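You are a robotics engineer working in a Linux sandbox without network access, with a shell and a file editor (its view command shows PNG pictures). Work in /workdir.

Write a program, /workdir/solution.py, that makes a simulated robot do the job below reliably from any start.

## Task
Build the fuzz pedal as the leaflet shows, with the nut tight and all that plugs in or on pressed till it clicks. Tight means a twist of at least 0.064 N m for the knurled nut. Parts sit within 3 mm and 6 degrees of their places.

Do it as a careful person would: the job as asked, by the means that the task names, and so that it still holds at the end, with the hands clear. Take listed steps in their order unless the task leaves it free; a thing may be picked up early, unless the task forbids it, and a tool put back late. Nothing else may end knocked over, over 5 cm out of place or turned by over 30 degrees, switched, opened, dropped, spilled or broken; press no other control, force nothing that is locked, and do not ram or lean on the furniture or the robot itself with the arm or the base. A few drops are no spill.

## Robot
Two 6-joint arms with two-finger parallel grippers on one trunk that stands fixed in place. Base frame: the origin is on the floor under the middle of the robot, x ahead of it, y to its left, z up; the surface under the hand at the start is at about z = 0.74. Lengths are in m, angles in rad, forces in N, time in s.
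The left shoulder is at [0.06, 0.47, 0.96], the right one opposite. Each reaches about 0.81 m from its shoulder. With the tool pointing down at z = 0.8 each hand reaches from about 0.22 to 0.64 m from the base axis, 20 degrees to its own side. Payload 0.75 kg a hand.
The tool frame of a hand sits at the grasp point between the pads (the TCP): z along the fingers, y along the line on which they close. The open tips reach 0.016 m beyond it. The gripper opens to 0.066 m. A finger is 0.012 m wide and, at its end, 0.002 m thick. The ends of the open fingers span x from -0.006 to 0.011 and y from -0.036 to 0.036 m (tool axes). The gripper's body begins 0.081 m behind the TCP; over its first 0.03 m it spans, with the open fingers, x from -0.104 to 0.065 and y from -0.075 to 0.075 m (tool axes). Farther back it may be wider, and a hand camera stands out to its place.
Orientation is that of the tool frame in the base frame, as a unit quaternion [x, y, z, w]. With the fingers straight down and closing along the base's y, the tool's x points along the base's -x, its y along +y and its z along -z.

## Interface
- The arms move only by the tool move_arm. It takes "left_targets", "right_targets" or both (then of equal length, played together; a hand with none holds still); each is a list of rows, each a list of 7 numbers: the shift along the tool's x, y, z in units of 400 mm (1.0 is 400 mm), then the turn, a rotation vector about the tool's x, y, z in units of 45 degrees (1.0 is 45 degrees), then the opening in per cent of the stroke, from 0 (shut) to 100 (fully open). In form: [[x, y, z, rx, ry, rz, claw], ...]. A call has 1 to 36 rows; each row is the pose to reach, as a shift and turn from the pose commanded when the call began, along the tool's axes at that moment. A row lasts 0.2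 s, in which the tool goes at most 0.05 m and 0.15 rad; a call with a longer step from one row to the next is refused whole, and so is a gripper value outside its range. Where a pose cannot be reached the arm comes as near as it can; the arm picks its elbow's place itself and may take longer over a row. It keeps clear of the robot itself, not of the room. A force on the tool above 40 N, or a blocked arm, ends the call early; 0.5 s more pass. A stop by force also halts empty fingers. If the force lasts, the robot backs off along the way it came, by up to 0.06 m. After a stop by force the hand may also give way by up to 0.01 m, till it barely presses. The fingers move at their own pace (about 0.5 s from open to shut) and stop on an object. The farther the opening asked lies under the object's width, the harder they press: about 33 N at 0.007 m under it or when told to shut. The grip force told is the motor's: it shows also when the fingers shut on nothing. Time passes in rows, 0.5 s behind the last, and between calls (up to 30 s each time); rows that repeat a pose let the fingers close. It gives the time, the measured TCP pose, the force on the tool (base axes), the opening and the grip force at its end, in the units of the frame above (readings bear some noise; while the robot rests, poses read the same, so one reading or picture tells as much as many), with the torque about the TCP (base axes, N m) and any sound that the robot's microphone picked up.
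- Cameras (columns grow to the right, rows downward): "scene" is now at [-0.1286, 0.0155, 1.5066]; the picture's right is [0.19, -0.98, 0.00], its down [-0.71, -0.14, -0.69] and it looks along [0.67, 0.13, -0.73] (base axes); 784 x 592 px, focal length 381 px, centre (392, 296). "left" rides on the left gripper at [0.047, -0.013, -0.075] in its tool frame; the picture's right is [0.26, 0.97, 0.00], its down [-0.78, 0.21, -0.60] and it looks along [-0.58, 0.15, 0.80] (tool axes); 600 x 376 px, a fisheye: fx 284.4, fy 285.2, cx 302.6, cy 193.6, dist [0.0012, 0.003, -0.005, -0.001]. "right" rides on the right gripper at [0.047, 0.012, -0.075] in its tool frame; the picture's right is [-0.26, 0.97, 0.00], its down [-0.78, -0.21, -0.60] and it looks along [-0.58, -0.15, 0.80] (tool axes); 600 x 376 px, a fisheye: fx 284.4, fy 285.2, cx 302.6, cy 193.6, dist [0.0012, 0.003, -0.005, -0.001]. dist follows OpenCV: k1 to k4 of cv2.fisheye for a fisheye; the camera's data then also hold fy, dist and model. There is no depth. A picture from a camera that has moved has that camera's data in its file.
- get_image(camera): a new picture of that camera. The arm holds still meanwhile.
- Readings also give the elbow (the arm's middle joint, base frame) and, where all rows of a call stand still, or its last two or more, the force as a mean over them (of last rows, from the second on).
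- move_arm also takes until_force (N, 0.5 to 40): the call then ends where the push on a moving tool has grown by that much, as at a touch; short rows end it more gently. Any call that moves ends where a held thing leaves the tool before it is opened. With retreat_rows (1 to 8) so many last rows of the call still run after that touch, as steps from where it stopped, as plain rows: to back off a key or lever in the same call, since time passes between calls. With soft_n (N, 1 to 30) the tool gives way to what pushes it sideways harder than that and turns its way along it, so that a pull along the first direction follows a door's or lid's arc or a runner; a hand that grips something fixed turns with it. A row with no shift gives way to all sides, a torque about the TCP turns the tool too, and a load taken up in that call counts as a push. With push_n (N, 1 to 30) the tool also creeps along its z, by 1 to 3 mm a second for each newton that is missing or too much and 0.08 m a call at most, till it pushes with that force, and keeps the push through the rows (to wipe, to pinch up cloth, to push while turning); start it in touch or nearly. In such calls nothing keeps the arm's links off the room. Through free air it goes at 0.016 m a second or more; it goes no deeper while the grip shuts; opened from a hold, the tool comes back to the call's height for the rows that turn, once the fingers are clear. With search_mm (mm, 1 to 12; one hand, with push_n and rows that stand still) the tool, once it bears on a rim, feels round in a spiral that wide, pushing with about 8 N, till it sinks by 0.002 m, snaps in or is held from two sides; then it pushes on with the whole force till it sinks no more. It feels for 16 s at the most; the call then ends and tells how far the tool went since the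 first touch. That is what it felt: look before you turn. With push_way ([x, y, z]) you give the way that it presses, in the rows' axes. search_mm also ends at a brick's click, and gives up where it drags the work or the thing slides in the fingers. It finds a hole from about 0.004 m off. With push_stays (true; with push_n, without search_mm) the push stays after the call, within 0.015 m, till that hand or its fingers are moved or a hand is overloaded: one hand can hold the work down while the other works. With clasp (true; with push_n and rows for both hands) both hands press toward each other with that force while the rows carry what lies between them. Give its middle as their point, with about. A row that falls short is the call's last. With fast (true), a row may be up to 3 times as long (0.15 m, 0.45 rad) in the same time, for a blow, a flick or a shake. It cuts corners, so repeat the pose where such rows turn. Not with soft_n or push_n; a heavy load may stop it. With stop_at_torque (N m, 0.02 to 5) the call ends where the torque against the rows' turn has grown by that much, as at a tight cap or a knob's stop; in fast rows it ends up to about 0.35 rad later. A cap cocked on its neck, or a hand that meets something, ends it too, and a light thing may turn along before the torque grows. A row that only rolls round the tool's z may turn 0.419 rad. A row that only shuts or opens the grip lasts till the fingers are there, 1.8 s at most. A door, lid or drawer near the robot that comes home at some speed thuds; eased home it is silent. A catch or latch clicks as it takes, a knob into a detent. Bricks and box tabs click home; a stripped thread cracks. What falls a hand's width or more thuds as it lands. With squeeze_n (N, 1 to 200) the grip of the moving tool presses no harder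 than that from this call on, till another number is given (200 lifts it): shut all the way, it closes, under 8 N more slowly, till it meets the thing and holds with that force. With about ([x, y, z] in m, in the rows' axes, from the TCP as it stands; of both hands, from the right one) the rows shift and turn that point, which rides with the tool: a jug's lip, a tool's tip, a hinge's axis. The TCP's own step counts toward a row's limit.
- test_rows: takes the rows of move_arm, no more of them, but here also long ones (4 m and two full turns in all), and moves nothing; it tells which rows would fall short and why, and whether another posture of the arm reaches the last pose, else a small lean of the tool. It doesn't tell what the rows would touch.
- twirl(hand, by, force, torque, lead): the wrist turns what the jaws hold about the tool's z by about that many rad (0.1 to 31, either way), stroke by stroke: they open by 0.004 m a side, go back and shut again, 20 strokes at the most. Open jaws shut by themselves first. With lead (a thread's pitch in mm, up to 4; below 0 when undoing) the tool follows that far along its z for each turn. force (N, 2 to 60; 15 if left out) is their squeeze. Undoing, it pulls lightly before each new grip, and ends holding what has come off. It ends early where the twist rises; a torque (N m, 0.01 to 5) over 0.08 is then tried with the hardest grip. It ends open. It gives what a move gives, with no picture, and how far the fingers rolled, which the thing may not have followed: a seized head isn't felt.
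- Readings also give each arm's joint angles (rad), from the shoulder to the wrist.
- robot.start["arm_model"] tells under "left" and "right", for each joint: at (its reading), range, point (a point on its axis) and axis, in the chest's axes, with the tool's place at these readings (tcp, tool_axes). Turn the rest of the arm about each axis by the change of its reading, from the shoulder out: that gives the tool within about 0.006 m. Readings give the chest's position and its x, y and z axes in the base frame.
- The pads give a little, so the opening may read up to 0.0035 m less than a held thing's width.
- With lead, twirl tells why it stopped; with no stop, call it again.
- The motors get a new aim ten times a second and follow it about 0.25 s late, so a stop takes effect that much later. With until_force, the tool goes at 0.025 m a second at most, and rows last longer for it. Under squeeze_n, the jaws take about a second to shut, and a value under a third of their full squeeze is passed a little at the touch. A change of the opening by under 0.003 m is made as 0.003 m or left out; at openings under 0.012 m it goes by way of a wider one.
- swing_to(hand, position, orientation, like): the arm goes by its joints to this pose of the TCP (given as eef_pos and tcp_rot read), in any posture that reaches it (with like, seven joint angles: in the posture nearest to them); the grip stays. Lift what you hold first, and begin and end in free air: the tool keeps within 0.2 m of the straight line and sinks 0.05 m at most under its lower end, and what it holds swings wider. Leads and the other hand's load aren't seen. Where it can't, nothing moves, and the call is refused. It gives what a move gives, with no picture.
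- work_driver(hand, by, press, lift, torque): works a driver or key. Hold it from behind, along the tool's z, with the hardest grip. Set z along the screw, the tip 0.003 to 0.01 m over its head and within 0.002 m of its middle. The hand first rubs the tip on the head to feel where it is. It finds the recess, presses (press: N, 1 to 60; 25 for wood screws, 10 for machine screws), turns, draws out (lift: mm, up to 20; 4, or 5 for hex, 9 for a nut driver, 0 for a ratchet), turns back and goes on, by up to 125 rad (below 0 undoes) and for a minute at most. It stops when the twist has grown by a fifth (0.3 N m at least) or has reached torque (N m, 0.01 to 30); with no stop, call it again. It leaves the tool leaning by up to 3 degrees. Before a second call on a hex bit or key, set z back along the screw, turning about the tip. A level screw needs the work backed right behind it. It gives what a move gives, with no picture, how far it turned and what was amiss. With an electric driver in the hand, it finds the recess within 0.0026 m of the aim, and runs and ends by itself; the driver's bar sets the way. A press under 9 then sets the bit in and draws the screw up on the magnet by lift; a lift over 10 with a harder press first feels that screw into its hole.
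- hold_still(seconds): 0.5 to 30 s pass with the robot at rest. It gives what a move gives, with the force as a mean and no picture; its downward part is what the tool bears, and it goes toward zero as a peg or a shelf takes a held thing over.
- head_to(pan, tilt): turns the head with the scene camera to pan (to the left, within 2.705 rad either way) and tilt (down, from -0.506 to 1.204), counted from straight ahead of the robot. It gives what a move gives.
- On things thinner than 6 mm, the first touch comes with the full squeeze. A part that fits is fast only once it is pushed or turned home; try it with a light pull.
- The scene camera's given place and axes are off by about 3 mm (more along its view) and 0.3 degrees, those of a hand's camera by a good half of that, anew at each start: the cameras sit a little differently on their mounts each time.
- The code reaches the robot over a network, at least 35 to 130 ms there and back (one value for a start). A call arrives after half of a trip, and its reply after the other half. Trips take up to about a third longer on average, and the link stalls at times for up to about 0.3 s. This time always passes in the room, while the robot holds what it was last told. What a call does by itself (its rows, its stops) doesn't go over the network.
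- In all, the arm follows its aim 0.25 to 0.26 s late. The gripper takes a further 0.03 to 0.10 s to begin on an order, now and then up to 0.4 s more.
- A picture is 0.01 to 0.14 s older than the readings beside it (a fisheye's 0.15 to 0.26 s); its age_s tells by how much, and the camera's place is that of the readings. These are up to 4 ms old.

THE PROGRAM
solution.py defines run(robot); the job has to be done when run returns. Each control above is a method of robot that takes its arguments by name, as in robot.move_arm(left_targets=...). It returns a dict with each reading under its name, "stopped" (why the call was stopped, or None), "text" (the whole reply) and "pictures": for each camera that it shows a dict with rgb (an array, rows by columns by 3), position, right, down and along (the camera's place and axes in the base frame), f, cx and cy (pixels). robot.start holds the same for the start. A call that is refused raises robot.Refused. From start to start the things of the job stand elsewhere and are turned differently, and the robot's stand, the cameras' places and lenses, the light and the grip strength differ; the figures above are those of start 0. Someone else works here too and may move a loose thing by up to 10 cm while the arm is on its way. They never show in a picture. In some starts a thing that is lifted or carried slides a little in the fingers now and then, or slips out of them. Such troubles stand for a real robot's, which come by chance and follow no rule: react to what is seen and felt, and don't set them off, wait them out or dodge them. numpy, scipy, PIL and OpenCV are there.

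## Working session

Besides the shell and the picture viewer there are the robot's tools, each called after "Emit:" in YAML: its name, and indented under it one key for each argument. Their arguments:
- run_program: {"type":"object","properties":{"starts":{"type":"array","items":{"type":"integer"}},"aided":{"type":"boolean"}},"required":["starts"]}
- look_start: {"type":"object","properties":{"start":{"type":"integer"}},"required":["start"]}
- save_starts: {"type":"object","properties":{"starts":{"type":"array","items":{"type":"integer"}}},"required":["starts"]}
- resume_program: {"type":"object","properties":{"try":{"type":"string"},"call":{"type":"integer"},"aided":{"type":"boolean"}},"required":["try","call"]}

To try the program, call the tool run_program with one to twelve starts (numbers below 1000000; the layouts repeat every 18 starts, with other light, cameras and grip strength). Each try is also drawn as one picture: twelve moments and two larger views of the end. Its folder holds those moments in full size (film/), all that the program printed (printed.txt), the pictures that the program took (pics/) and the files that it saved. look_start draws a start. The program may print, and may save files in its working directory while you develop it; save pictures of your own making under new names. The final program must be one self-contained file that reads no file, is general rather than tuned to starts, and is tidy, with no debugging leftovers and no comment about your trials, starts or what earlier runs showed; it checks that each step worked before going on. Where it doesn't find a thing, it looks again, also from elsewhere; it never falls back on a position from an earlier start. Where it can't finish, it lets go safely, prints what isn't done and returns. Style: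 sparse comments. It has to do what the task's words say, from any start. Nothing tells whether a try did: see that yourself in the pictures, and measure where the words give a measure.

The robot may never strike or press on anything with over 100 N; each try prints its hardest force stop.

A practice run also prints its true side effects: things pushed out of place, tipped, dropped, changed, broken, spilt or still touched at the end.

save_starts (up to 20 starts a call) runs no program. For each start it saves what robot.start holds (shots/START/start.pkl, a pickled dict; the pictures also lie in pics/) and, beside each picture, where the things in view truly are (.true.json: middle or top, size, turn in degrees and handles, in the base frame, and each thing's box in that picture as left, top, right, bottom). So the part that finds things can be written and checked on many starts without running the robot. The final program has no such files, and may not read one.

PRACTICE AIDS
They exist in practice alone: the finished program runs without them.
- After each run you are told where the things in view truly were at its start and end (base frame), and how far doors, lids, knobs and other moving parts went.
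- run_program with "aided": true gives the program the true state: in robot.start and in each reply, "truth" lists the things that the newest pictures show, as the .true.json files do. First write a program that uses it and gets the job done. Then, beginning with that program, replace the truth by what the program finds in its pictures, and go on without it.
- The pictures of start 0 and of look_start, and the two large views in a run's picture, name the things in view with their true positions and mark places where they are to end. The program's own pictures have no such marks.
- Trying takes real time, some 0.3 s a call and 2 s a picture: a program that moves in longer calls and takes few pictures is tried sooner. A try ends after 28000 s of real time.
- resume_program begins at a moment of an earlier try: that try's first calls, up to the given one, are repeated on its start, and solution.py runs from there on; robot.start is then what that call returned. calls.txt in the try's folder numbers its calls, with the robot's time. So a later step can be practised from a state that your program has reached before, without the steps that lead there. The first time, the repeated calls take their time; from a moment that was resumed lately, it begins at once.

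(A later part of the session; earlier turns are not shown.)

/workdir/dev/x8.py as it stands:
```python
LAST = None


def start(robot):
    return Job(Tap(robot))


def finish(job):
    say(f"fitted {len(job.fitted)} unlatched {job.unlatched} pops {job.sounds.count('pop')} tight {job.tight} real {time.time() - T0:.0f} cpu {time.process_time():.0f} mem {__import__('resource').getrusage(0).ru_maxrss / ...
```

```bash
cd /workdir; cat src/h_plan.py; cat src/f_arm.py
```

```text
# ---------------------------------------------------------------- planning

CORE = np.array([[0.3, -0.2], [0.3, 0.2], [0.58, 0.2], [0.58, -0.2]])
LET_GO, SKEWS = 4 * MM, (0, 15 * DEG, 32 * DEG)


def floor(points):
    """The height of the table, or of the robot's own deck."""
    return np.where(points[..., 0] < 0.19, 0.85, TABLE)


class Bench:
    """What stands on the table, and the room that it leaves."""

    def __init__(self):
        self.bodies, self.missing, self.reserved = {}, {}, []
        self.fence, self.far, self.daring = ConvexHull(CORE), 0.6, 0.0

    def adopt(self, body, views):
        """Notes a part that these views show, and its stand if it lies on one."""
        name, scene = body.name, [other for other in self.others() if not other.name.startswith(body.name)]
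        orient(best_views(views, body.centre, scene, 5, views), body, scene)
        if name in STANDS and len(body.model.prisms) > len(KIT[name].model.prisms):
            self.bodies[f"{name} stand"], body.model = Body(f"{name} stand", STANDS[name], body.T), KIT[name].model
        self.bodies[name] = body
        self.missing.pop(name, None)

    def lose(self, body):
        """A body is to be looked for; till it is found, it is still avoided where it was."""
        self.missing[body.name] = body.centre

    @contextmanager
    def supposing(self, bodies):
        real, self.bodies = self.bodies, bodies
        try:
            yield
        finally:
            self.bodies = real

    def mark_out(self):
        """The parts show how far the free table top reaches."""
        points = np.vstack([body.points[:, :2] for body in self.bodies.values()] + [self.fence.points])
        self.fence, self.far = ConvexHull(points), max(self.far, points[:, 0].max() + 8 * MM)

    def outside(self, points):
        return beyond(self.fence.equations, points)

    def ground(self, points):
        """The height to stay above: table, strange things at the sides, leaflets at the back."""
        sides = np.clip(2 * (self.outside(points) - 0.03 - self.daring), 0, 0.09) * (np.abs(points[..., 1]) > 0.2)
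        return floor(points) + np.maximum(sides, 2.8 * (points[..., 0] - self.far - self.daring))

    def others(self, name=None):
        return [body for body in self.bodies.values() if body.name != name]

    def room(self, points, name, limit):
        """Each point's distance from all bodies but one, if under limit."""
        room = np.full(len(points), limit)
        for body in self.others(name):
            local = apply(inv(body.T), points)
            near = np.nonzero(((local > body.model.low - limit) & (local < body.model.high + limit)).all(1))[0]
            if len(near):
                room[near] = np.minimum(room[near], body.model.distance(local[near]))
        return room

    def free_space(self, points, name):
        """How far places on the table are from the nearest body but one, or from its known extent."""
        return np.min([0.01 - self.outside(points)] + [body.gap_to(points) for body in self.others(name) + self.reserved], 0)

    def gap_round(self, body):
        return self.free_space(apply(body.T, body.model.lattice), body.name).min()

    def clearance(self, T, gap, name, ground=True):
        """The room round a hand, in units of the least that will do."""
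        local = hull(gap)
        points = apply(T, local)
        room = self.room(points, name, 0.012)
        if ground:
            room = np.minimum(room, points[:, 2] - self.ground(points))
        return (room / (0.4 * MM + 0.035 * (FINGERTIP[2] - local[:, 2]))).min()

    def lift_needed(self, points, name, cruise=0.0):
        needed = (np.maximum(self.ground(points), TABLE + cruise) - points[:, 2]).max()
        for body in self.others(name):
            near = body.gap_to(points) < 0.018
            if near.any():
                needed = max(needed, body.points[:, 2].max() - points[near, 2].min())
        return max(needed + 0.015, 0.0)

    def travel(self, arm, T):
        """Up, across over everything on the way, and straight down to T; a load is carried low."""
        points, name = hull(max(arm.opening, arm.gap))[::3], arm.load and arm.load.name
        cruise = 0.05 if self.missing or not arm.load else 0.0
        if arm.load:
            points = np.vstack([points, arm.load.points, apply(arm.load.T, arm.load.model.lattice)])

        def lifted(T):
            return raised(T, self.lift_needed(apply(T, points), name, cruise))

        start, end = lifted(arm.tool), lifted(T)
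        if not arm.aim_known:
            arm.line(start, learn=0)
            arm.anchor()
        poses = arm.route(start, end)
        lifts = ndimage.maximum_filter1d([self.lift_needed(apply(P, points), name, cruise) for P in poses], 5)
        poses = [raised(P, lift) for P, lift in zip(poses, ndimage.uniform_filter1d(lifts, 3))]
        legs = [arm.straight(arm.tool, poses[0]), arm.joints(poses), arm.straight(poses[-1], T)]
        legs = [np.clip(leg, JOINT_LOW + arm.offsets - 0.08, JOINT_HIGH + arm.offsets + 0.04) for leg in legs]
        arm.follow([q for leg, stride in zip(legs, (0.025, 0.035, 0.025)) for q in arm.paced(leg, stride)])



# ---------------------------------------------------------------- arms

UPPER_ARM, UPPER_ARM_BEND, FOREARM, HAND_LENGTH = hypot(0.05955, 0.3), atan2(0.05955, 0.3), 0.3, 0.1997
WRIST_TO_TOOL = np.array([[0, 0, 1.0], [0, 1, 0], [-1, 0, 0]])
JOINT_LOW = np.array([-3.0, -1.7, 0.42, -2.2, 0.2, -2.95])
JOINT_HIGH = np.array([3.0, 1.17, 2.9, 2.2, 2.1, 2.95])
DOWN = np.diag([-1.0, 1, -1])
STROKE, LIGHT, FIRM = 0.066, 2, 200
STIFFNESS = np.array([43, 265, 227, 26, 90, 10])


class Trouble(Exception):
    """Something did not go as planned."""


class Slid(Trouble):
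    """The load no longer sits as it was gripped."""


class Stuck(Exception):
    """The job cannot go on."""


class Linkage:
    """An arm's kinematics, and what is known of the errors in its readings."""

    def __init__(self, hand, mount):
        self.hand, self.side = hand, 1 if hand == "right" else -1
        self.shoulder = np.array([0.06, -0.47 * self.side, 0.96])
        self.mount, self.offsets, self.balance = mount, np.zeros(6), np.ones(3)

    def shift(self, step):
        self.offsets = self.offsets + step

    def forward(self, q):
        R = rot_z(self.side * q[0]) @ rot_y(q[1])
        p = self.shoulder + R @ [0.05955, 0, 0.3]
        R = R @ rot_y(q[2] - pi / 2)
        p = p + R[:, 0] * FOREARM
        R = R @ rot_x(self.side * q[3]) @ rot_y(q[4]) @ rot_x(self.side * q[5])
        return pose(p + R[:, 0] * HAND_LENGTH, R @ WRIST_TO_TOOL)

    def joints(self, T):
        """The joint angles for a tool pose, or for each of a list of them."""
        T = np.asarray(T)
        x, y, z = (T[..., :3, 3] - T[..., :3, 2] * HAND_LENGTH - self.shoulder).T
        span = np.clip(np.sqrt(x * x + y * y + z * z), 0.05, UPPER_ARM + FOREARM - 1e-6)
        lift = np.arctan2(np.hypot(x, y), z) - np.arccos((UPPER_ARM ** 2 + span ** 2 - FOREARM ** 2) / (2 * UPPER_ARM * span))
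        bend = np.arccos((span ** 2 - UPPER_ARM ** 2 - FOREARM ** 2) / (2 * UPPER_ARM * FOREARM))
        turn = np.arctan2(y, x)
        forearm = Rotation.from_euler("ZY", np.array([turn, lift + bend - pi / 2]).T)
        W = (forearm.inv().as_matrix() @ T[..., :3, :3] @ WRIST_TO_TOOL.T).T
        return np.array([self.side * turn, lift - UPPER_ARM_BEND, bend + UPPER_ARM_BEND,
                         self.side * np.arctan2(W[0, 1], -W[0, 2]), np.arctan2(np.hypot(W[0, 1], W[0, 2]), W[0, 0]),
                         self.side * np.arctan2(W[1, 0], W[2, 0])]).T

    def leeway(self, T):
        """How far the joints are from their limits at a pose; below zero it is out of reach."""
        q = self.joints(T) - self.offsets
        return np.minimum(q - JOINT_LOW, JOINT_HIGH - q).min(-1)

    def jacobian(self, q, rider=np.eye(4)):
        T = self.forward(q) @ rider
        return np.array([offset(self.forward(q + d * 1e-6) @ rider, T) * 1e6 for d in np.eye(6)]).T

    def route(self, start, end):
        """Tool poses on the way between two, by the joints; what the hand holds is kept level if they allow it."""
        poses = [self.forward(q) for q in np.linspace(self.joints(start), self.joints(end), 40)]
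        ups = [P[:3, :3] @ up for P, up in zip(poses, np.linspace(start[2, :3], end[2, :3], 40))]
        level = [pose(P[:3, 3], uprighting(up) @ P[:3, :3]) for P, up in zip(poses, ups)]
        smooth = np.abs(np.diff(self.joints(level), axis=0)).max() < 0.2
        return level if smooth and self.leeway(level).min() >= min(self.leeway([start, end]).min() - 0.01, 0) else poses

    def camera(self, read):
        return self.forward(read + self.offsets) @ self.mount

    def view(self, picture, read, gap):
        view = View(picture, self.balance)
        view.arm, view.read, view.gap = self, read, gap
        self.refresh(view)
        return view

    def refresh(self, view):
        view.T, view.balance = self.camera(view.read), np.float32(self.balance)
        view.riders = [finger.at(inv(self.mount) @ finger.T) for finger in fingers(view.gap)]


def hull_points():
    def rings(low, high, shares, across):
        u, v = np.meshgrid(np.linspace(0, 1, across[0]), np.linspace(0, 1, across[1]))
        mix = np.stack([(1 - u) * (1 - v), u * (1 - v), u * v, (1 - u) * v], -1).reshape(-1, 4)
        return np.vstack([mix @ (low + (high - low) * share) for share in shares])

    blade = rings(*np.split(FINGERS[1].prisms[0].points, 2), np.linspace(0, 1, 14) ** 1.5, (5, 2))
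    carrier = rings(*np.split(box(3, 17, -50, -81, 52, 22, "finger").points, 2), (0, 1), (5, 2))
    face = grid(np.linspace(-104, 65, 12), np.linspace(-75, 75, 11), [-81]) * MM
    face = face[np.abs(face[:, 1]) < np.interp(face[:, 0], [-0.104, -0.042, 0.037, 0.065], [0.036, 0.076, 0.076, 0.046])]
    rim = face[ConvexHull(face[:, :2]).vertices]
    wrist = [rot_z(a * DEG) @ [0.055, 0, z] for a in range(0, 360, 45) for z in (-0.14, -0.17, -0.2)]
    return np.vstack([blade, carrier]), face, np.vstack([rim, rim - [0, 0, 0.03], wrist, [[-0.11, 0, -0.13]]])


FINGER_HULL, PALM_HULL, WRIST_HULL = hull_points()


def hull(gap):
    """Points on the outside of a hand, in its tool frame."""
    return np.vstack([(FINGER_HULL + [0, gap / 2, 0]) * [1, s, 1] for s in (-1, 1)] + [PALM_HULL, WRIST_HULL])


class Arm(Linkage):
    """Drives one arm, leaning against each joint's friction and learning how far it droops."""

    def __init__(self, robot, hand, readings, sounds):
        self.robot, self.hand, self.readings, self.sounds = robot, hand, readings, sounds
        super().__init__(hand, inv(self.reported) @ View(readings["pictures"][hand]).T)
        self.aim, self.aim_known = self.read, False
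        self.droop, self.lean = np.zeros(6), np.zeros(6)
        self.opening, self.load = STROKE, None

    def reading(self, name):
        return np.array(self.readings[f"{self.hand}_{name}"], float)

    @property
    def reported(self):
        return pose(self.reading("eef_pos"), Rotation.from_quat(self.reading("tcp_rot")).as_matrix())

    @property
    def read(self):
        return self.joints(self.reported)

    @property
    def tool(self):
        return self.forward(self.read + self.offsets)

    @property
    def gap(self):
        return float(self.reading("finger_gap"))

    def call(self, name, **arguments):
        try:
            reply = getattr(self.robot, name)(**arguments)
        except self.robot.Refused as refusal:
            raise Trouble(f"{name} was refused ({refusal})") from refusal
        self.readings.update(reply)
        self.sounds += re.findall(r"\w+", " ".join(re.findall(r"heard:(.*)", reply["text"])))
        return reply

    def send(self, aims, **options):
        """Plays joint aims as rows."""
        rows, aims = [], np.clip(aims, JOINT_LOW - 0.1, JOINT_HIGH + 0.045)
        for before, after in zip([self.aim, *aims], aims):
            poses = [self.forward(q) for q in np.linspace(before, after, 5)]
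            step = 4 * np.linalg.norm([offset(a, b).reshape(2, 3) for a, b in zip(poses[1:], poses)], axis=2).max(0)
            count = int(max(step / [0.046, 0.14])) + 1
            rows += list(np.linspace(before, after, count + 1)[1:])
        for part in np.array_split(np.array(rows), (len(rows) + 35) // 36):
            start = inv(self.forward(self.aim))
            steps = [offset(start @ self.forward(aim), np.eye(4)) / np.repeat([0.4, pi / 4], 3) for aim in part]
            targets = [[*step.tolist(), 100 * self.opening / STROKE] for step in steps]
            reply = self.call("move_arm", **{f"{self.hand}_targets": targets}, **options)
            self.aim = part[-1]
            if reply["stopped"] or "out of reach" in reply["text"]:
                self.aim, self.aim_known = self.read, False
                raise Trouble(reply["stopped"] or "a pose was out of reach")

    def aim_for(self, q, step):
        self.lean = np.clip(self.lean + step / 0.001, -1, 1)
        return q - self.offsets + self.droop + self.lean * np.array([5.3, 8.5 + 8.5 * abs(q[1]), 7.5, 3, 2, 4.5]) * 1e-3

    def paced(self, path, stride):
        """Rows along a path of joint angles that start and end gently."""
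        poses = [self.forward(q) for q in path]
        steps = np.array([offset(a, b) for a, b in zip(poses[1:], poses)])
        costs = np.maximum(np.linalg.norm(steps[:, :3], axis=1) / stride, np.linalg.norm(steps[:, 3:], axis=1) / 0.12)
        costs = np.r_[0, np.cumsum(costs + 1e-9)]
        count = int(costs[-1] + 1.7)
        marks = np.minimum((np.arange(count) + 0.5) / max(count - 1, 0.5), 1) * costs[-1]
        return list(np.array([np.interp(marks, costs, joint) for joint in np.transpose(path)]).T)

    def straight(self, start, end):
        return self.joints([nudge(start, offset(end, start) * share) for share in np.linspace(0, 1, 9)])

    def follow(self, rows, learn=0.8):
        aims = [self.aim_for(q, q - before) for before, q in zip([self.read + self.offsets] + rows, rows)]
        self.send(aims + aims[-1:])
        miss = (rows[-1] - self.offsets - self.read) * (np.abs(self.lean) > 0.9)
        self.droop = np.clip(self.droop + learn * miss * [1, 1, 1, 0.75, 0.6, 0.75], -0.05, 0.05)

    def line(self, T, stride=0.025, learn=0.8):
        self.follow(self.paced(self.straight(self.tool, T), stride), learn)

    def descend(self, T, heights):
        """Comes down over T in small steps, each of which trims the last one's miss; gives the miss sideways."""
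        for height in heights:
            self.line(raised(T, height), 0.004, 0.4)
        return np.linalg.norm(self.miss(T)[:2])

    def anchor(self):
        """Makes the robot's command equal to the aim again."""
        T = self.forward(self.aim)
        with suppress(Trouble):
            self.call("swing_to", hand=self.hand, position=T[:3, 3].tolist(),
                      orientation=Rotation.from_matrix(T[:3, :3]).as_quat().tolist(), like=self.reading("joint angles").tolist())
            self.aim_known = True

    def bear_down(self, shifts, force, **options):
        """Shifts the hand while the robot itself keeps it pressing down."""
        R = self.tool[:3, :3]
        rows = [[*(R.T @ shift / 0.4).tolist(), 0, 0, 0, 0] for shift in shifts]
        self.call("move_arm", **{f"{self.hand}_targets": rows}, push_n=force, push_way=(-R[2]).tolist(), **options)
        self.aim, self.aim_known, self.lean = self.read + self.droop, False, np.zeros(6)
        self.anchor()

    def miss(self, T):
        """From the fingertips to where they would be at T."""
        return apply(T, FINGERTIP) - apply(self.tool, FINGERTIP)

    def press(self, force):
        """Aims the joints so that the fingertips push straight down from where they are."""
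        q = self.read + self.offsets
        give = -force * self.jacobian(q, pose(FINGERTIP))[2] / STIFFNESS
        self.lean = np.zeros(6)
        aim = self.aim_for(q, give * [0, 1, 1, 0, 0, 0]) + give
        self.send([*np.linspace(self.aim, aim, 5)[1:], aim])

    def relax(self):
        """Stops pushing, where the hand is."""
        self.lean = np.zeros(6)
        with suppress(Trouble):
            self.send([self.read + self.droop] * 2)

    def grip(self, opening, squeeze=FIRM):
        self.opening = min(opening, STROKE)
        for _ in range(3):
            with suppress(Trouble):
                return self.send([self.aim] * 2, squeeze_n=squeeze)

    def roll(self, angle, pivot):
        """Turns clockwise about a point of the tool, by the wrist alone; gives the twist that this takes."""
        start, aims = self.read + self.offsets, []
        centre = apply(self.forward(start), pivot)
        for share in np.linspace(0, 1, int(abs(angle) / 0.13) + 2)[1:]:
            q = start + np.eye(6)[5] * self.side * angle * share
            q[3:5] += np.linalg.solve(self.jacobian(q, pose(pivot))[:2, 3:5], (centre - apply(self.forward(q), pivot))[:2])
            aims.append(self.aim + q - start)
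        self.send(aims + aims[-1:])
        return -self.reading("moment") @ self.tool[:3, 2]

    def look(self):
        return self.view(self.call("get_image", camera=self.hand)["pictures"][self.hand], self.read, self.gap)
```

```bash
cd /workdir; d=$(ls -d runs/082_start230*); echo $d; cat $d/printed.txt | head -60; ls $d
```

```text
runs/082_start230
Trouble with fitting the transistor 2: stopped in row 7 (right hand): the force on the tool passed its limit at 44 N (the readings are from after the stop); the commanded pose is now the measured one
Trouble with fitting the transistor 2: stopped in row 6 (right hand): the force on the tool passed its limit at 42 N (the readings are from after the stop); the commanded pose is now the measured one
Trouble with fitting the transistor 2: stopped in row 7 (right hand): the force on the tool passed its limit at 42 N (the readings are from after the stop); the commanded pose is now the measured one
Trouble with fitting the transistor 2: stopped in row 7 (right hand): the force on the tool passed its limit at 42 N (the readings are from after the stop); the commanded pose is now the measured one
Trouble with fitting the transistor 2: stopped in row 7 (right hand): the force on the tool passed its limit at 41 N (the readings are from after the stop); the commanded pose is now the measured one
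Trouble with fitting the transistor 2: stopped in row 6 (right hand): the force on the tool passed its limit at 43 N (the readings are from after the stop); the commanded pose is now the measured one
Trouble with fitting the transistor 2: stopped in row 7 (right hand): the force on the tool passed its limit at 42 N (the readings are from after the stop); the commanded pose is now the measured one
Trouble with fitting the transistor 2: stopped in row 7 (right hand): the force on the tool passed its limit at 42 N (the readings are from after the stop); the commanded pose is now the measured one
Trouble with fitting the transistor 2: stopped in row 6 (right hand): the force on the tool passed its limit at 43 N (the readings are from after the stop); the commanded pose is now the measured one
Trouble with fitting the transistor 2: stopped in row 7 (right hand): the force on the tool passed its limit at 44 N (the readings are from after the stop); the commanded pose is now the measured one
Trouble with fitting the transistor 2: stopped in row 6 (right hand): the force on the tool passed its limit at 41 N (the readings are from after the stop); the commanded pose is now the measured one
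Trouble with fitting the transistor 2: stopped in row 6 (right hand): the force on the tool passed its limit at 42 N (the readings are from after the stop); the commanded pose is now the measured one
Trouble with fitting the transistor 2: stopped in row 7 (right hand): the force on the tool passed its limit at 41 N (the readings are from after the stop); the commanded pose is now the measured one
Trouble with fitting the transistor 2: the transistor 2 is not where it was
Trouble with fitting the transistor 2: the transistor 2 is not in the fingers
Trouble with fitting the cover: the cover is not where it was
calls.txt
film
film.png
pics
printed.txt
solution.py
```

```bash
cd /workdir; cat src/g_find.py
```

```text
# ---------------------------------------------------------------- finding the parts

WORK_AREA = np.array([[0.14, -0.58], [0.78, 0.5]])
FAR = 0.42


def blobs(view, key):
    """Patches of a colour: pixel, place over the table, area in mm2, and whether all of it shows."""
    mask = np.uint8((agreement(view.look, COLOURS.index(key)) > 0) & view.clear)
    mask = cv2.morphologyEx(mask, cv2.MORPH_CLOSE, np.ones((3, 3), np.uint8))
    _, labels, stats, centres = cv2.connectedComponentsWithStats(mask)
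    cut = set(np.unique(labels[cv2.dilate(np.uint8(~view.clear), np.ones((3, 3), np.uint8)) > 0]))
    places = view.on_level(centres, TABLE + 8 * MM)
    ranges = np.linalg.norm(places - view.T[:3, 3], axis=1)
    areas = stats[:, cv2.CC_STAT_AREA] * (ranges / MM / view.focal[0]) ** 2
    wanted = (stats[:, cv2.CC_STAT_AREA] >= 10) & (ranges < FAR) & (places[:, :2] > WORK_AREA[0]).all(1) & (places[:, :2] < WORK_AREA[1]).all(1)
    return [(centres[i], places[i], areas[i], i not in cut) for i in np.nonzero(wanted)[0] if i]


def clusters(points, radius):
    """Index lists of the points that lie together, the fullest first."""
    points, groups = np.array(points).reshape(-1, 3), []
    near = np.linalg.norm(points[:, None] - points, axis=2) < radius
    while near.any():
        groups.append(np.nonzero(near[near.sum(1).argmax()])[0])
        near[groups[-1]] = near[:, groups[-1]] = False
    return groups


def resting(model, R, place):
    """The pose of a model that lies on the table, turned by R, with its main piece over place."""
    return pose([*(place[:2] - (R @ model.centres[0])[:2]), TABLE - (model.points @ R[2]).min()], R)


class Patch:
    """What a view shows on a level grid round a place, to be compared with a model laid there."""

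    def __init__(self, view, model, key, place, reach, scene):
        self.eye, self.key = view.T[:3, 3], COLOURS.index(key)
        self.cell = min(model.radius / 14, 2.5 * MM)
        self.margin = int(reach / self.cell)
        half = int(1.15 * (model.radius + min(model.radius, 0.015)) / self.cell) + self.margin
        steps = np.arange(-half, half + 1) * self.cell
        points = place + np.stack(np.meshgrid(steps, steps, [0]), -1)[:, :, 0]
        uv = np.float32(view.project(points))
        rays = unit(points - self.eye)
        others = [body for body in scene + view.others if np.linalg.norm(body.centre - place) < body.model.radius + 2 * half * self.cell]
        self.seen = np.float32((cv2.remap(np.uint8(view.clear), uv, None, cv2.INTER_NEAREST) > 0) &
                               (cast(others, self.eye, rays.reshape(-1, 3))[1] < 0).reshape(uv.shape[:2]))
        inner = slice(self.margin, len(steps) - self.margin)
        self.rays, look = rays[inner, inner], cv2.remap(view.look, uv, None, cv2.INTER_LINEAR)
        slack = np.ones((3, 3) if model.large else (1, 1), np.uint8)
        self.agree = {c: cv2.dilate(np.float32(agreement(look, c)), slack) * self.seen for c in {*model.colours, self.key, BARE}}

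    def compare(self, body):
        """For each shift of the body: its likeness, and the share of it in sight."""
        depth, prism = body.model.cast(apply(inv(body.T), self.eye), self.rays.reshape(-1, 3) @ body.T[:3, :3])
        colour = np.where(prism < 0, -1, body.model.colours[prism]).reshape(self.rays.shape[:2])
        # Only the top of a white thing is brighter than the table.
        height = np.where(colour == WHITE, depth.reshape(colour.shape) * self.rays[..., 2], -1)
        colour[(colour == WHITE) & (height < height.max() - 0.7 * MM)] = BARE
        shape = np.uint8(colour >= 0)
        ring = np.float32(cv2.dilate(shape, np.ones((7, 7), np.uint8)) - cv2.dilate(shape, np.ones((3, 3), np.uint8)))
        layers = {c: np.float32(colour == c) for c in np.unique(colour[colour >= 0])}
        weights = {c: (layer.sum() + 10) ** -0.5 for c, layer in layers.items()}
        total = sum(weights[c] * layers[c].sum() for c in layers)
        likeness = sum(cv2.matchTemplate(self.agree[c], layers[c] * weights[c], cv2.TM_CCORR) for c in layers) / total
        likeness -= cv2.matchTemplate(np.maximum(self.agree[self.key], 0), ring, cv2.TM_CCORR) / ring.sum()
        return likeness, cv2.matchTemplate(self.seen, np.float32(shape), cv2.TM_CCORR) / shape.sum()


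def best_views(views, place, scene, count, favoured):
    def merit(view):
        uv = view.project(place + np.array([[0, 0, 0], [1, 0, 0], [-1, 0, 0], [0, 1, 0], [0, -1, 0]]) * 0.012)
        uv = uv[view.inside(uv)]
        shown = (view.colours_at(scene, uv)[1] < 0).sum() if len(uv) else 0
        distance = np.linalg.norm(place - view.T[:3, 3])
        return shown ** 2 / distance * (distance < FAR) * (1 if view in favoured else 0.4)

    merits = np.array([merit(view) for view in views])
    return [views[i] for i in np.argsort(-merits)[:count] if merits[i] > 0.3 * merits.max()]


def likeness(views, body, key, scene):
    """How well the colours of the pictures go with a body."""
    place = apply(body.T, body.model.centres[0])
    sums = np.sum([Patch(view, body.model, key, place, 0, scene).compare(body) for view in views], 0).ravel()
    return sums[0] / (sums[1] + 0.1)


def fit_lying(views, body, scene, reaches, rise=0.3, tilt=0.5):
    """Fits a body whose height and tilt are known within so many mm and degrees; gives how well the pictures bear it out."""
    fit = Fit(scene).free(body, [8, 8, rise], [tilt, tilt, 15]).see(views, [body])
    for view in views[1:]:
        fit.free(view, *((0.5, 0.15) if view.arm is views[0].arm else (1.5, 0.3)))
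    before = [view.T for view in views]
    fit.solve(reaches)
    for view, T in zip(views, before):
        view.T = T
    return fit.support()


def fit_pedal(views, pedal, scene):
    """The fit and pose of the pedal in close views. Its parallel edges can trap a fit, so a poor one is begun anew round about."""
    def trial(shift):
        body = pedal.at(pedal.T @ pose([*shift, 0]))
        flat = pose([*body.T[:2, 3], TABLE], rot_z(heading(body.T[:, 0])))
        fit = Fit(scene).see(views, [body]).free(body, [3, 3, 1], [0.5, 0.5, 2], mean=flat).solve((6, 4, 2.5, 1.5))
        return fit.least_support(), fit, body.T

    first = best = trial([0, 0])
    if first[0] < 0.42:
        best = max((trial(shift * MM) for shift in grid([-3, 0, 3], np.arange(-12, 13, 3))), key=SCORE)
    return (best if best[0] > max(first[0] + 0.04, 0.26) else first)[1:]


def orient(views, body, scene, marks=MARKS):
    """Turns a body that stands till its mark, if it has one, lies where the views show it; gives by what margin."""
    mark, scores = marks.get(body.name.split()[-1]), []
    if not mark or max((body.T @ P)[2, 2] for P in mark.poses) < 0.9 and not body.model.large:
        return 0.0
    for P in mark.poses:
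        values, world = [[-1e-9]], apply(body.T @ P, mark.points)
        for view in views:
            uv = view.project(world)
            depth, which = view.colours_at([body.at(body.T @ P)] + scene, uv)[:2]
            slack = np.where(which == 0, mark.depth, 1.5 * MM)
            shown = view.inside(uv) & (depth > np.linalg.norm(world - view.T[:3, 3], axis=1) - slack)
            if shown.any():
                values.append(mark.measure(cv2.remap(view.look, np.float32(uv[None, shown]), None, cv2.INTER_LINEAR)[0]))
        scores.append(np.concatenate(values).mean())
    if len(scores) < 5: print("      orient", body.name, np.array(scores))  #D
    body.T = body.T @ mark.poses[np.argmax(scores)]
    return max(scores) - np.median(scores)


def pointer_angle(view, knob):
    """By how much the pale line on a knob's top is turned from where its pose has it."""
    along, across = np.arange(2, 6.3, 0.25), np.arange(-2, 2.1, 0.2)

    def paleness(angle):
        points = grid(across, along, [16]) @ rot_z(angle).T * MM
        look = cv2.remap(view.look, np.float32(view.project(apply(knob.T, points))[None]), None, cv2.INTER_LINEAR)[0]
        vivid = np.hypot(look[:, 0], look[:, 1]).reshape(len(along), -1)
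        return ramp(-vivid / np.percentile(vivid, 75), -0.8, -0.3) + 1e-9

    angle = max(np.arange(-pi, pi, 6 * DEG), key=lambda angle: paleness(angle)[:, np.abs(across) < 0.7].sum())
    weights = paleness(angle)
    return angle - np.clip(np.polyfit(along, weights @ across / weights.sum(1), 1)[0], -0.2, 0.2)


def recognise(views, judges, name, part, place, reach, scene, lift=0.0):
    """The best pose of a part within reach of a place, as (score, body); its colours are scored in the judges' views."""
    model, guesses = part.model, []
    for R in part.rests:
        middle = apply(resting(model, R, place), model.centres[0]) + lift * UP
        patches = [Patch(view, model, part.key, middle, reach, scene) for view in views]
        cell, margin, odd = patches[0].cell, patches[0].margin, 0.08 * (R is not part.rests[0])
        turns = part.turns if abs(R[2, 2]) > 0.9 else 1
        count = int(2.6 * model.radius / cell / turns) if turns else 1
        for yaw in np.arange(count) * 2 * pi / (count * (turns or 1)):
            body = Body(name, model, raised(resting(model, rot_z(yaw) @ R, place), lift))
            alike, shown = np.sum([patch.compare(body) for patch in patches], 0)
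            score = alike / (shown + 0.3 * len(views))
            row, column = np.unravel_index(score.argmax(), score.shape)
            body.shift(np.array([column - margin, row - margin, 0, 0, 0, 0]) * cell)
            guesses.append((score.max() - odd, odd, body))
    guesses.sort(key=lambda guess: -guess[0])
    pixels = np.clip(1.5 * cell * views[0].focal[0] / np.linalg.norm(place - views[0].T[:3, 3]), 3, 8)
    results = []
    for score, odd, body in guesses:
        if score < max(guesses[0][0] - 0.12, 0) or len(results) == 4:
            break
        if all(np.abs(body.points - other.points).max() > 0.45 * model.radius for _, other in results):
            support = fit_lying(views, body, scene, (pixels, 0.6 * pixels, 1.8))
            results.append(((support + likeness(judges, body, part.key, scene)) / 2 - odd, body))
    return max(results, key=SCORE, default=(0.0, None))


def find_parts(views, parts, scene):
    """Looks for these parts (name: Part) wherever the views show their colours; gives name: (score, body)."""
    found, scene = {}, list(scene)
    for key in ("orange", "board", "brass", "teal", "purple", "green", "red", "blue", "yellow", "gold", "white", "black"):
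        names = [name for name, part in parts.items() if part.key == key]
        if not names:
            continue
        area, large = parts[names[0]].area, parts[names[0]].model.large
        seeds = [(view, place) for view in views for uv, place, size, _ in blobs(view, key)
                 if min(0.2 * area, 300) < size < 2.5 * area and view.colours_at(scene, uv[None])[1][0] < 0]
        results, sure = [], []
        for group in clusters([place for _, place in seeds], 0.06 if large else 0.012)[:4 + 2 * len(names)]:
            place, showing = np.mean([seeds[i][1] for i in group], 0), [seeds[i][0] for i in group]
            chosen = best_views(views, place, scene, 2 if large else 3, showing)
            judges = best_views(views, place, scene, 7, views) if large else chosen
            here = [recognise(chosen, judges, name, parts[name], place, 0.06 if large else 0.01, scene) for name in names if chosen]
            results += [result for result in here if result[1]]
            sure += [body.name for score, body in here if score > 0.6 and score == max(s for s, _ in here)]
            if all(sure.count(name) > (name.startswith("transistor") and len(names) > 1) for name in names):
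                break
        for score, body in sorted(results, key=lambda result: -result[0]):
            taken = any(other.distance(body.centre[None])[0] < 4 * MM for other in scene)
            if score > 0.28 and body.name not in found and not taken:
                found[body.name] = score, body
                scene.append(body)
    return found


class Surplus:
    """For each colour, by how much it goes better with the pixels of a view than the known bodies do."""

    def __init__(self, view, scene):
        look, clear = view.look[::2, ::2], view.clear[::2, ::2]
        depth, _, _, expected = view.colours_at(scene, grid(np.arange(0, view.size[0], 2), np.arange(0, view.size[1], 2)))
        agree = np.array([agreement(look, colour) for colour in range(len(COLOURS))])
        about = [cv2.dilate(np.uint8(expected == colour).reshape(clear.shape), np.ones((3, 3))) for colour in range(len(COLOURS))]
        self.view, self.depth, self.clear = view, np.where(clear, depth.reshape(clear.shape), 0), clear
        self.agree, self.gain = agree, (agree - np.where(about, agree, -1).max(0)) * clear

    def at(self, points):
        """The rows and columns of points, and their ranges (infinite where hidden)."""
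        column, row = np.moveaxis(np.clip(self.view.project(points) / 2 + 0.5, 0, self.view.size / 2 - 1).astype(int), -1, 0)
        ranges = np.linalg.norm(points - self.view.T[:3, 3], axis=-1)
        return row, column, np.where((ranges < self.depth[row, column] + 2 * MM) & (points[..., 2] > TABLE - 2 * MM), ranges, np.inf)

    def tally(self, model, centres, turns):
        """For each pose of a model: the gain over the part of the picture that it covers, and the mean agreement there."""
        ways, points, colours = model.aspects
        k = (np.einsum("pij,pi->pj", turns, self.view.T[:3, 3] - centres) @ ways.T).argmax(1)
        row, column, ranges = self.at((points[k] - model.centre) @ turns.transpose(0, 2, 1) + centres[:, None])
        size, where = (colours[k] >= 0) / ranges ** 2, (colours[k], row, column)
        return (self.gain[where] * size).sum(1), (self.agree[where] * size).sum(1) / (size.sum(1) + 100)


def find_stray(views, name, part, place, scene, hints):
    """The best pose of a part near a place, at any height and tilt, as (score, body); hints are tried as well."""
    model, key, rng = part.model, COLOURS.index(part.key), np.random.default_rng(0)
    clues, steps = [Surplus(view, scene) for view in views], np.arange(-0.07, 0.071, 0.004)
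    space = grid(place[0] + steps, place[1] + steps, TABLE + np.arange(0.004, 0.066, 0.004))
    votes = 0
    for clue in clues:
        row, column, _ = clue.at(space)
        votes += np.sqrt(cv2.GaussianBlur(np.float32(ramp(clue.gain[key], 0.3, 1)), (0, 0), 250 * model.radius))[row, column]
    odds = (votes + 1e-3) ** 8
    centres = space[rng.choice(len(space), 2500, p=odds / odds.sum())]
    turns = Rotation.random(len(centres), rng).as_matrix()
    turns[:1200] = [rot_z(rng.uniform(0, 2 * pi)) @ part.rests[k % len(part.rests)] for k in range(1200)]

    def merit(centres, turns):
        return sum(clue.tally(model, centres, turns)[0] for clue in clues)

    merits = merit(centres, turns)
    for count, spread in zip((500, 250, 120, 60, 60, 40, 40, 40, 40, 40), np.geomspace(0.25, 0.04, 10)):
        best = np.argsort(-merits)[:count]
        centres, turns, merits = centres[best], turns[best], merits[best]
        for _ in range(max(2, 400 // count)):
            tried = (centres + rng.normal(0, 0.6 * spread * model.radius, (count, 3)),
                     Rotation.from_rotvec(rng.normal(0, spread, (count, 3))).as_matrix() @ turns)
            gains = merit(*tried)
            better = gains > merits
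            centres[better], turns[better], merits[better] = tried[0][better], tried[1][better], gains[better]
    results, guesses = [], []
    for i in np.argsort(-merits):
        body = Body(name, model, pose(centres[i] - turns[i] @ model.centre, turns[i]))
        if len(guesses) < 6 and merits[i] > max(0.7 * merits.max(), 0) and not any(same_pose(body, other) for other in guesses):
            guesses.append(body)
    for body in guesses + [Body(name, model, hint.T) for hint in hints if hint and np.linalg.norm(hint.centre - place) < 0.08]:
        support = fit_lying(views, body, scene, (6, 4, 2.5, 1.5), 4, 10)
        body.perched = any(other.gap_to(body.points).min() < 2 * MM for other in scene)
        if not body.perched:
            axis = np.abs(body.T[2, :3]).argmax()
            flat = uprighting(body.T[:3, axis] * body.T[2, axis]) @ body.T[:3, :3]
            body.T = resting(model, flat, apply(body.T, model.centres[0]))
            support = fit_lying(views, body, scene, (4, 2.5, 1.5))
        alike = np.mean([clue.tally(model, body.centre[None], body.T[None, :3, :3])[1] for clue in clues])
        alike += 0.3 * body.perched  # What it lies on shades and tints it.
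        results.append((support - 0.07 - np.clip(support - alike, 0, 0.1 if model.large else 1) / 2, body))
        print("      stray", round(support, 2), round(alike, 2), body.centre * 1e3, body.T[2, :3])  #D
    return max(results, key=SCORE, default=(0.0, None))


def rolled(body, degrees):
    """The pose of a body after a turn about the x axis through the middle of its main piece."""
    return body.T @ pose(body.model.centres[0], rot_x(degrees * DEG)) @ pose(-body.model.centres[0])


def same_pose(a, b):
    return a.distance(b.points).max() < min(0.15 * a.model.radius, 3 * MM) and angle_between(a.T[:3, 2], b.T[:3, 2]) < 0.3


def find_lost(views, name, part, place, scene, hints, dropped):
    """The best pose of a part as (score, body): on the table wherever the last views show it, or anyhow near a place."""
    ways = [(part, scene)]
    if name in STANDS and not dropped:
        ways.append((ON_STAND[name], [other for other in scene if other.name != f"{name} stand"]))
    score, body = max((find_parts(views[-6:], {name: kind}, others).get(name, (0, None)) for kind, others in ways), key=SCORE)
    near = best_views(views, place, [], 3, views)
    if score < (0.62 if dropped else 0.48) and len(near) > 1:
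        if part.model.large:
            hints = hints + [recognise(near[:2], near, name, part, place, 0.06, [], lift)[1] for lift in (0.008, 0.018, 0.028)]
        rival, stray = find_stray(near, name, part, place, scene, [body, *hints])
        if rival > score:
            score, body = rival, body if body and same_pose(body, stray) else stray
    if body:
        body.T = max((rolled(body, turn) for turn in ALIKE.get(name.split()[-1], [0])), key=lambda T: T[2, 2])
        orient(near, body, scene, UNDERSIDES)
    return score, body


class Spot(Outline):
    """A point seen at a pixel, in the guise of an outline."""

    def __init__(self, view, body, uv):
        self.view, self.body, self.points, self.uv, self.normal = view, body, np.zeros((2, 3)), np.array([uv, uv]), np.eye(2)
        self.miss, self.trust, self.quality = np.zeros(2), np.full(2, 0.3), np.ones(2)


class Calibration(Fit):
    """A fit in which each view is tied to its arm, whose joints read wrong by unknown offsets."""

    def __init__(self, views, scene=()):
        super().__init__(scene)
        self.views, self.arms = views, list(dict.fromkeys(view.arm for view in views))
        self.nodes = views + self.arms

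    def normal_equations(self, scale):
        H, g = super().normal_equations(scale)
        root = 1 / np.repeat([0.6 * MM, 0.003], 3)
        for view in self.views:
            k = np.r_[self.columns(view), self.columns(view.arm)]
            J = np.c_[np.eye(6), -view.arm.jacobian(view.read + view.arm.offsets, view.arm.mount)] * root[:, None]
            H[np.ix_(k, k)] += J.T @ J
            g[k] -= J.T @ (root * offset(view.T, view.arm.camera(view.read)))
        for arm in self.arms:
            k = self.columns(arm)
            H[k, k] += np.eye(6) / 0.03 ** 2
            g[k] -= arm.offsets / 0.03 ** 2
        return H, g


def calibrate_roughly(views):
    """Finds the joint offsets that make the views agree on where the coloured patches are."""
    keys = {"red": 340, "yellow": 340, "blue": 340, "purple": 380, "green": 380, "gold": 150, "teal": 900}
    seen = {key: [(view, uv) for view in views for uv, _, area, whole in blobs(view, key) if whole and 0.5 < area / size < 1.6]
            for key, size in keys.items()}
    for radius, scale in ((0.045, 12), (0.025, 6), (0.012, 3), (0.008, 2)):
        fit = Calibration(views)
        for sightings in seen.values():
            places = [view.on_level(uv, TABLE + 8 * MM) for view, uv in sightings]
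            for group in clusters(places, radius):
                if len(group) > 1:
                    mark = Body("mark", None, pose(np.mean([places[i] for i in group], 0)))
                    fit.free(mark, [50, 50, 1.5], 1)
                    fit.outlines += [Spot(sightings[i][0], mark, sightings[i][1]) for i in group]
        for factor in (2, 1.4, 1, 1):
            fit.step(factor * scale)


def calibrate_finely(views, bodies):
    fit = Calibration(views, bodies)
    for body in bodies:
        fit.free(body, [50, 50, 0.3], [0.3, 0.3, 10])
        fit.see([view for view in views if np.linalg.norm(body.centre - view.T[:3, 3]) < 0.34], [body])
    return fit.solve((3, 2, 1.5))


def find_kit(views):
    """Finds the parts, calibrates the arms on the plainest, then looks anew for the rest."""
    calibrate_roughly(views)
    kit = KIT | ON_STAND
    plain = {name: part for name, part in kit.items() if part.key not in ("white", "black", "gold")}
    found = {name: result for name, result in find_parts(views, plain, []).items() if result[0] > 0.5}
    calibrate_finely(views, [body for _, body in found.values()])
    rest = {name: part for name, part in kit.items() if name not in found}
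    found |= find_parts(views, rest, [body for _, body in found.values()])
    calibrate_finely(views, [body for score, body in found.values() if score > 0.4])
    return found


def balance_colours(views):
    """Sets each camera's gains so that the table comes out mid grey."""
    table = grid(np.linspace(0.3, 0.6, 15), np.linspace(-0.2, 0.2, 15), [TABLE])
    pixels = []
    for view in views:
        uv = view.project(table)
        u, v = uv[view.inside(uv)].astype(int).T
        pixels.append(view.raw[v, u][view.clear[v, u]] + 1.0)
    pixels = np.vstack(pixels)
    level = pixels.mean(1, keepdims=True)
    return PALETTE["table"][0] / (np.median(level) * np.median(pixels / level, 0))


def fit_mount(views):
    """The camera's pose on the hand, from where it sees the fingers in all these views."""
    eye, pair = copy.copy(views[0]), fingers(views[0].gap)
    eye.T, eye.riders = eye.arm.mount, []
    eye.raw = np.sort([view.raw for view in views], axis=0)[len(views) // 2:-2].mean(0)
    fit = Fit().free(eye, 2.5, 0.2)
    steps = np.arange(-8, 8.1, 0.8) * MM
    shifts = grid(steps, steps, steps)
    contrast = 0
    for finger in pair:
        outline = Outline(eye, finger, pair, spacing=6)
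        uv = eye.project(apply(finger.T, outline.points) - shifts[:, None])
        contrast += (eye.sample(uv + 3 * outline.normal) - eye.sample(uv - 3 * outline.normal)).mean((1, 2))
    eye.shift(np.r_[shifts[contrast.argmax()], 0, 0, 0])
    for reach in (4, 3, 2, 1.5):
        fit.outlines = [Outline(eye, finger, pair, spacing=1.5) for finger in pair]
        for outline in fit.outlines:
            outline.inner[:] = BLACK
            outline.trust *= np.where(outline.points[:, 2] > -0.015, 1, 0.1)
            outline.match(reach)
        for scale in (1.0, 0.7):
            fit.step(scale * reach)
    return eye.T
```

```bash
cd /workdir; grep -n -i "stop" runs/082_start230/calls.txt | cut -c1-200 | head -5; sed -n 1,3p runs/082_start230/calls.txt | cut -c1-300; wc -l runs/082_start230/calls.txt; cat dev/v4.py; cat dev/build.sh; cat dev/rs.sh
```

```text
1 1.0 s move_arm
2 1.9 s swing_to
3 6.0 s move_arm
1263 runs/082_start230/calls.txt
import pickle, numpy as np, collections
rows = pickle.load(open('cache/notice_080.pkl','rb')) + pickle.load(open('cache/notice_075.pkl','rb'))
print(len(rows))
ok = [r for r in rows if r[5] > 0.85 and r[4] > 0.4]
print(len(ok))
by = collections.defaultdict(list)
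for r in ok: by[r[2]].append(r[6])
for n, v in sorted(by.items()): print(f"{n:14s}", len(v), np.round(np.percentile(v, [0, 1, 2, 5, 10, 25, 50, 90]), 2))
low = collections.defaultdict(list)
for r in ok:
    if r[6] < 0.1: low[r[0], r[2]].append((r[1], round(r[3], 2), round(float(r[6]), 2)))
for k, v in sorted(low.items()): print(k, [(a, float(b), c) for a, b, c in v], 'of', sum(1 for r in ok if (r[0], r[2]) == k))
#!/bin/bash
cd /workdir; cat src/*.py | sed 's/^    job = Job(robot)$/    job = start(robot)/' > solution.py; cat dev/harness.py "${1:-dev/x8.py}" >> solution.py; python3 -m py_compile solution.py && wc -l solution.py
#!/bin/bash
# rs.sh RUNDIRPREFIX CALL [LASTPART]
cd /workdir; R=$(ls -d runs/$1*); (cat dev/x8.py; cat <<EOT
LAST='$3'
def start(robot):
    job=resume(robot,'/workdir/$R/ck$2.pkl'); job.planner.parts.update({k:v for k,v in KIT.items() if k!='base'})
    for b in job.bench.others('base'):
        if b.name in KIT: b.model=KIT[b.name].model
    return job
EOT
) > dev/x9.py; dev/build.sh dev/x9.py
```

```bash
cd /workdir; cat dev/v3.py; cat dev/harness.py; ls runs | sed 's/_.*//' | uniq -c | tail -14; ls runs/080_start*/ -d | head -3; ls runs/$(ls runs | grep ^080 | head -1) | head -30; df -h /workdir | tail -1
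```

```text
import glob, sys, re
draw = None
exec("".join(open(f).read() for f in sorted(glob.glob('/workdir/src/*.py'))) + open('/workdir/dev/harness.py').read())
rows = []
for d in sorted(glob.glob(f'/workdir/runs/{sys.argv[1]}*')):
    log = open(d + '/log.txt').read()
    ks = [(int(k), tag) for k, tag in re.findall(r"note (\d+) (locate)", log)]
    t = time.time()
    for k, tag in ks:
        LOADED.clear(); SAVED.clear()
        tag, view, bodies, scene, score = load(f'{d}/note{k}.pkl')
        for b in scene:
            if b.name not in KIT or b.name == 'base': continue
            place = apply(b.T, b.model.centres[0])
            dist = np.linalg.norm(place - view.T[:3, 3])
            if dist > 0.3 or not view.inside(view.project(place)): continue
            others = [o for o in scene + bodies if o is not b]
            try:
                alike, shown = Patch(view, b.model, KIT[b.name].key, place, 0.008, others).compare(b)
            except Exception as e:
                print('err', d, k, b.name, e); continue
            c = shown.shape[0] // 2
            rows.append((d[-3:], k, b.name, dist, (view.T[2, 3] - TABLE) / dist, shown[c, c], (alike / (shown + 0.1)).max(), shown.min()))
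    print(d[-12:], len(ks), round(time.time() - t), re.findall(r"the (\w+(?: \w+)?) is not where it was", log))
pickle.dump(rows, open(f'/workdir/cache/notice_{sys.argv[1]}.pkl', 'wb'))


# ================= development harness =================
import pickle, os, time, io
np.set_printoptions(precision=2, suppress=True, linewidth=200)
BORING = ("left_", "right_", "chest", "head", "time_s", "left joints", "right joints")


say = print
if "draw" not in globals():
    LOGFILE = open("log.txt", "w", buffering=1)

    def print(*a):
        say(*a, file=LOGFILE)


class Tap:
    def __init__(self, robot):
        self.__dict__.update(robot=robot, start=robot.start, count=0, Refused=robot.Refused, quiet=False)

    def __getattr__(self, name):
        def call(**kw):
            self.count += 1
            r = getattr(self.robot, name)(**kw)
            if name == "get_image": TRUTH[:] = r.get("truth", [])
            extra = [l for l in r["text"].split("\n") if l and not l.startswith(BORING) and (name != "get_image" or "heard" in l)]
            if extra:
                print(f"   [{self.count} {name}]", " | ".join(extra))
            return r
        return call


class Pk(pickle.Pickler):
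    def persistent_id(self, o):
        if isinstance(o, Tap): return ("robot",)
        if isinstance(o, type) and globals().get(o.__name__) is o and o.__module__ == __name__: return ("class", o.__name__)
        if isinstance(o, Model):
            for k, p in KIT.items():
                if p.model is o: return ("kit", k)
            for k, m in FINGERS.items():
                if m is o: return ("finger", k)
        if isinstance(o, np.ndarray) and o.ndim == 3 and o.dtype == np.uint8:
            if id(o) not in SAVED:
                SAVED[id(o)] = o, f"{HERE}/im{len(SAVED):04d}.png"
                cv2.imwrite(SAVED[id(o)][1], o[:, :, ::-1])
            return ("im", SAVED[id(o)][1])
        return None

    def reducer_override(self, o):
        if isinstance(o, View):
            return object.__new__, (View,), {k: v for k, v in o.__dict__.items() if k not in ("look", "clear")}
        if type(o).__module__ == __name__ and not isinstance(o, (type, Exception)) and hasattr(o, "__dict__"):
            return object.__new__, (type(o),), o.__dict__
        return NotImplemented


SAVED, HERE, LOADED = {}, os.getcwd(), {}


def dump(name, o):
    with open(name + ".pkl", "wb") as f:
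        Pk(f).dump(o)


def load(path, robot=None):
    class Un(pickle.Unpickler):
        def persistent_load(self, k):
            if k[0] == "robot": return robot
            if k[0] == "class": return globals()[k[1]]
            if k[0] == "kit": return KIT[k[1]].model
            if k[0] == "finger": return FINGERS[k[1]]
            f = k[1] if os.path.exists(k[1]) else os.path.join(os.path.dirname(path), os.path.basename(k[1]))
            if f not in LOADED:
                LOADED[f] = np.ascontiguousarray(cv2.imread(f)[:, :, ::-1]); SAVED[id(LOADED[f])] = LOADED[f], f
            return LOADED[f]
    return Un(open(path, "rb")).load()


def checkpoint(job, tag=""):
    n = job.arms[0].robot.count
    dump(f"ck{n}", job)
    print(f"== checkpoint {n} {tag} t={job.arms[0].readings['time_s']} real={time.time() - T0:.0f}")


def resume(robot, path):
    tap = Tap(robot)
    tap.count = int(path.split("ck")[-1][:-4])
    return load(path, tap)


T0 = time.time()
NOTES, TRUTH = [], []


def note(tag, view, bodies, scene, score, d):
    print(f"  note {len(NOTES)} {tag} {bodies[0].name} score {score:.2f} d", d[:3] * 1e3, d[3:] / DEG)
    NOTES.append((tag, copy.copy(view), [b.at(b.T) for b in bodies], [b.at(b.T) for b in scene], score))
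    dump(f"note{len(NOTES) - 1}", NOTES[-1])
    if TRUTH: pickle.dump(TRUTH, open(f"truth{len(NOTES) - 1}.pkl", "wb"))
    NOTES[-1] = None



LOG, plain_send = [], Arm.send


def logged_send(self, aims, **options):
    text = plain_send(self, aims, **options)
    LOG.append((self.hand, self.aim_known and not options, self.aim, self.read, self.reading("ft_force"), self.reading("moment"), self.lean.copy()))
    pickle.dump(LOG, open("log.pkl", "wb"))
    return text


Arm.send = logged_send


     12 069
      1 070
      1 071
      1 072
     12 073
      1 074
     12 075
      1 076
      1 077
      1 078
      1 079
     12 080
     12 081
     12 082
runs/080_start186/
runs/080_start187/
runs/080_start188/
calls.txt
ck1001.pkl
ck1040.pkl
ck118.pkl
ck148.pkl
ck229.pkl
ck277.pkl
ck299.pkl
ck323.pkl
ck360.pkl
ck408.pkl
ck458.pkl
ck508.pkl
ck577.pkl
ck59.pkl
ck605.pkl
ck642.pkl
ck87.pkl
ck884.pkl
ck933.pkl
ck965.pkl
film
film.png
im0000.png
im0001.png
im0002.png
im0003.png
im0004.png
im0005.png
im0006.png
/dev/vda        252G   32G   50G  40% /
```

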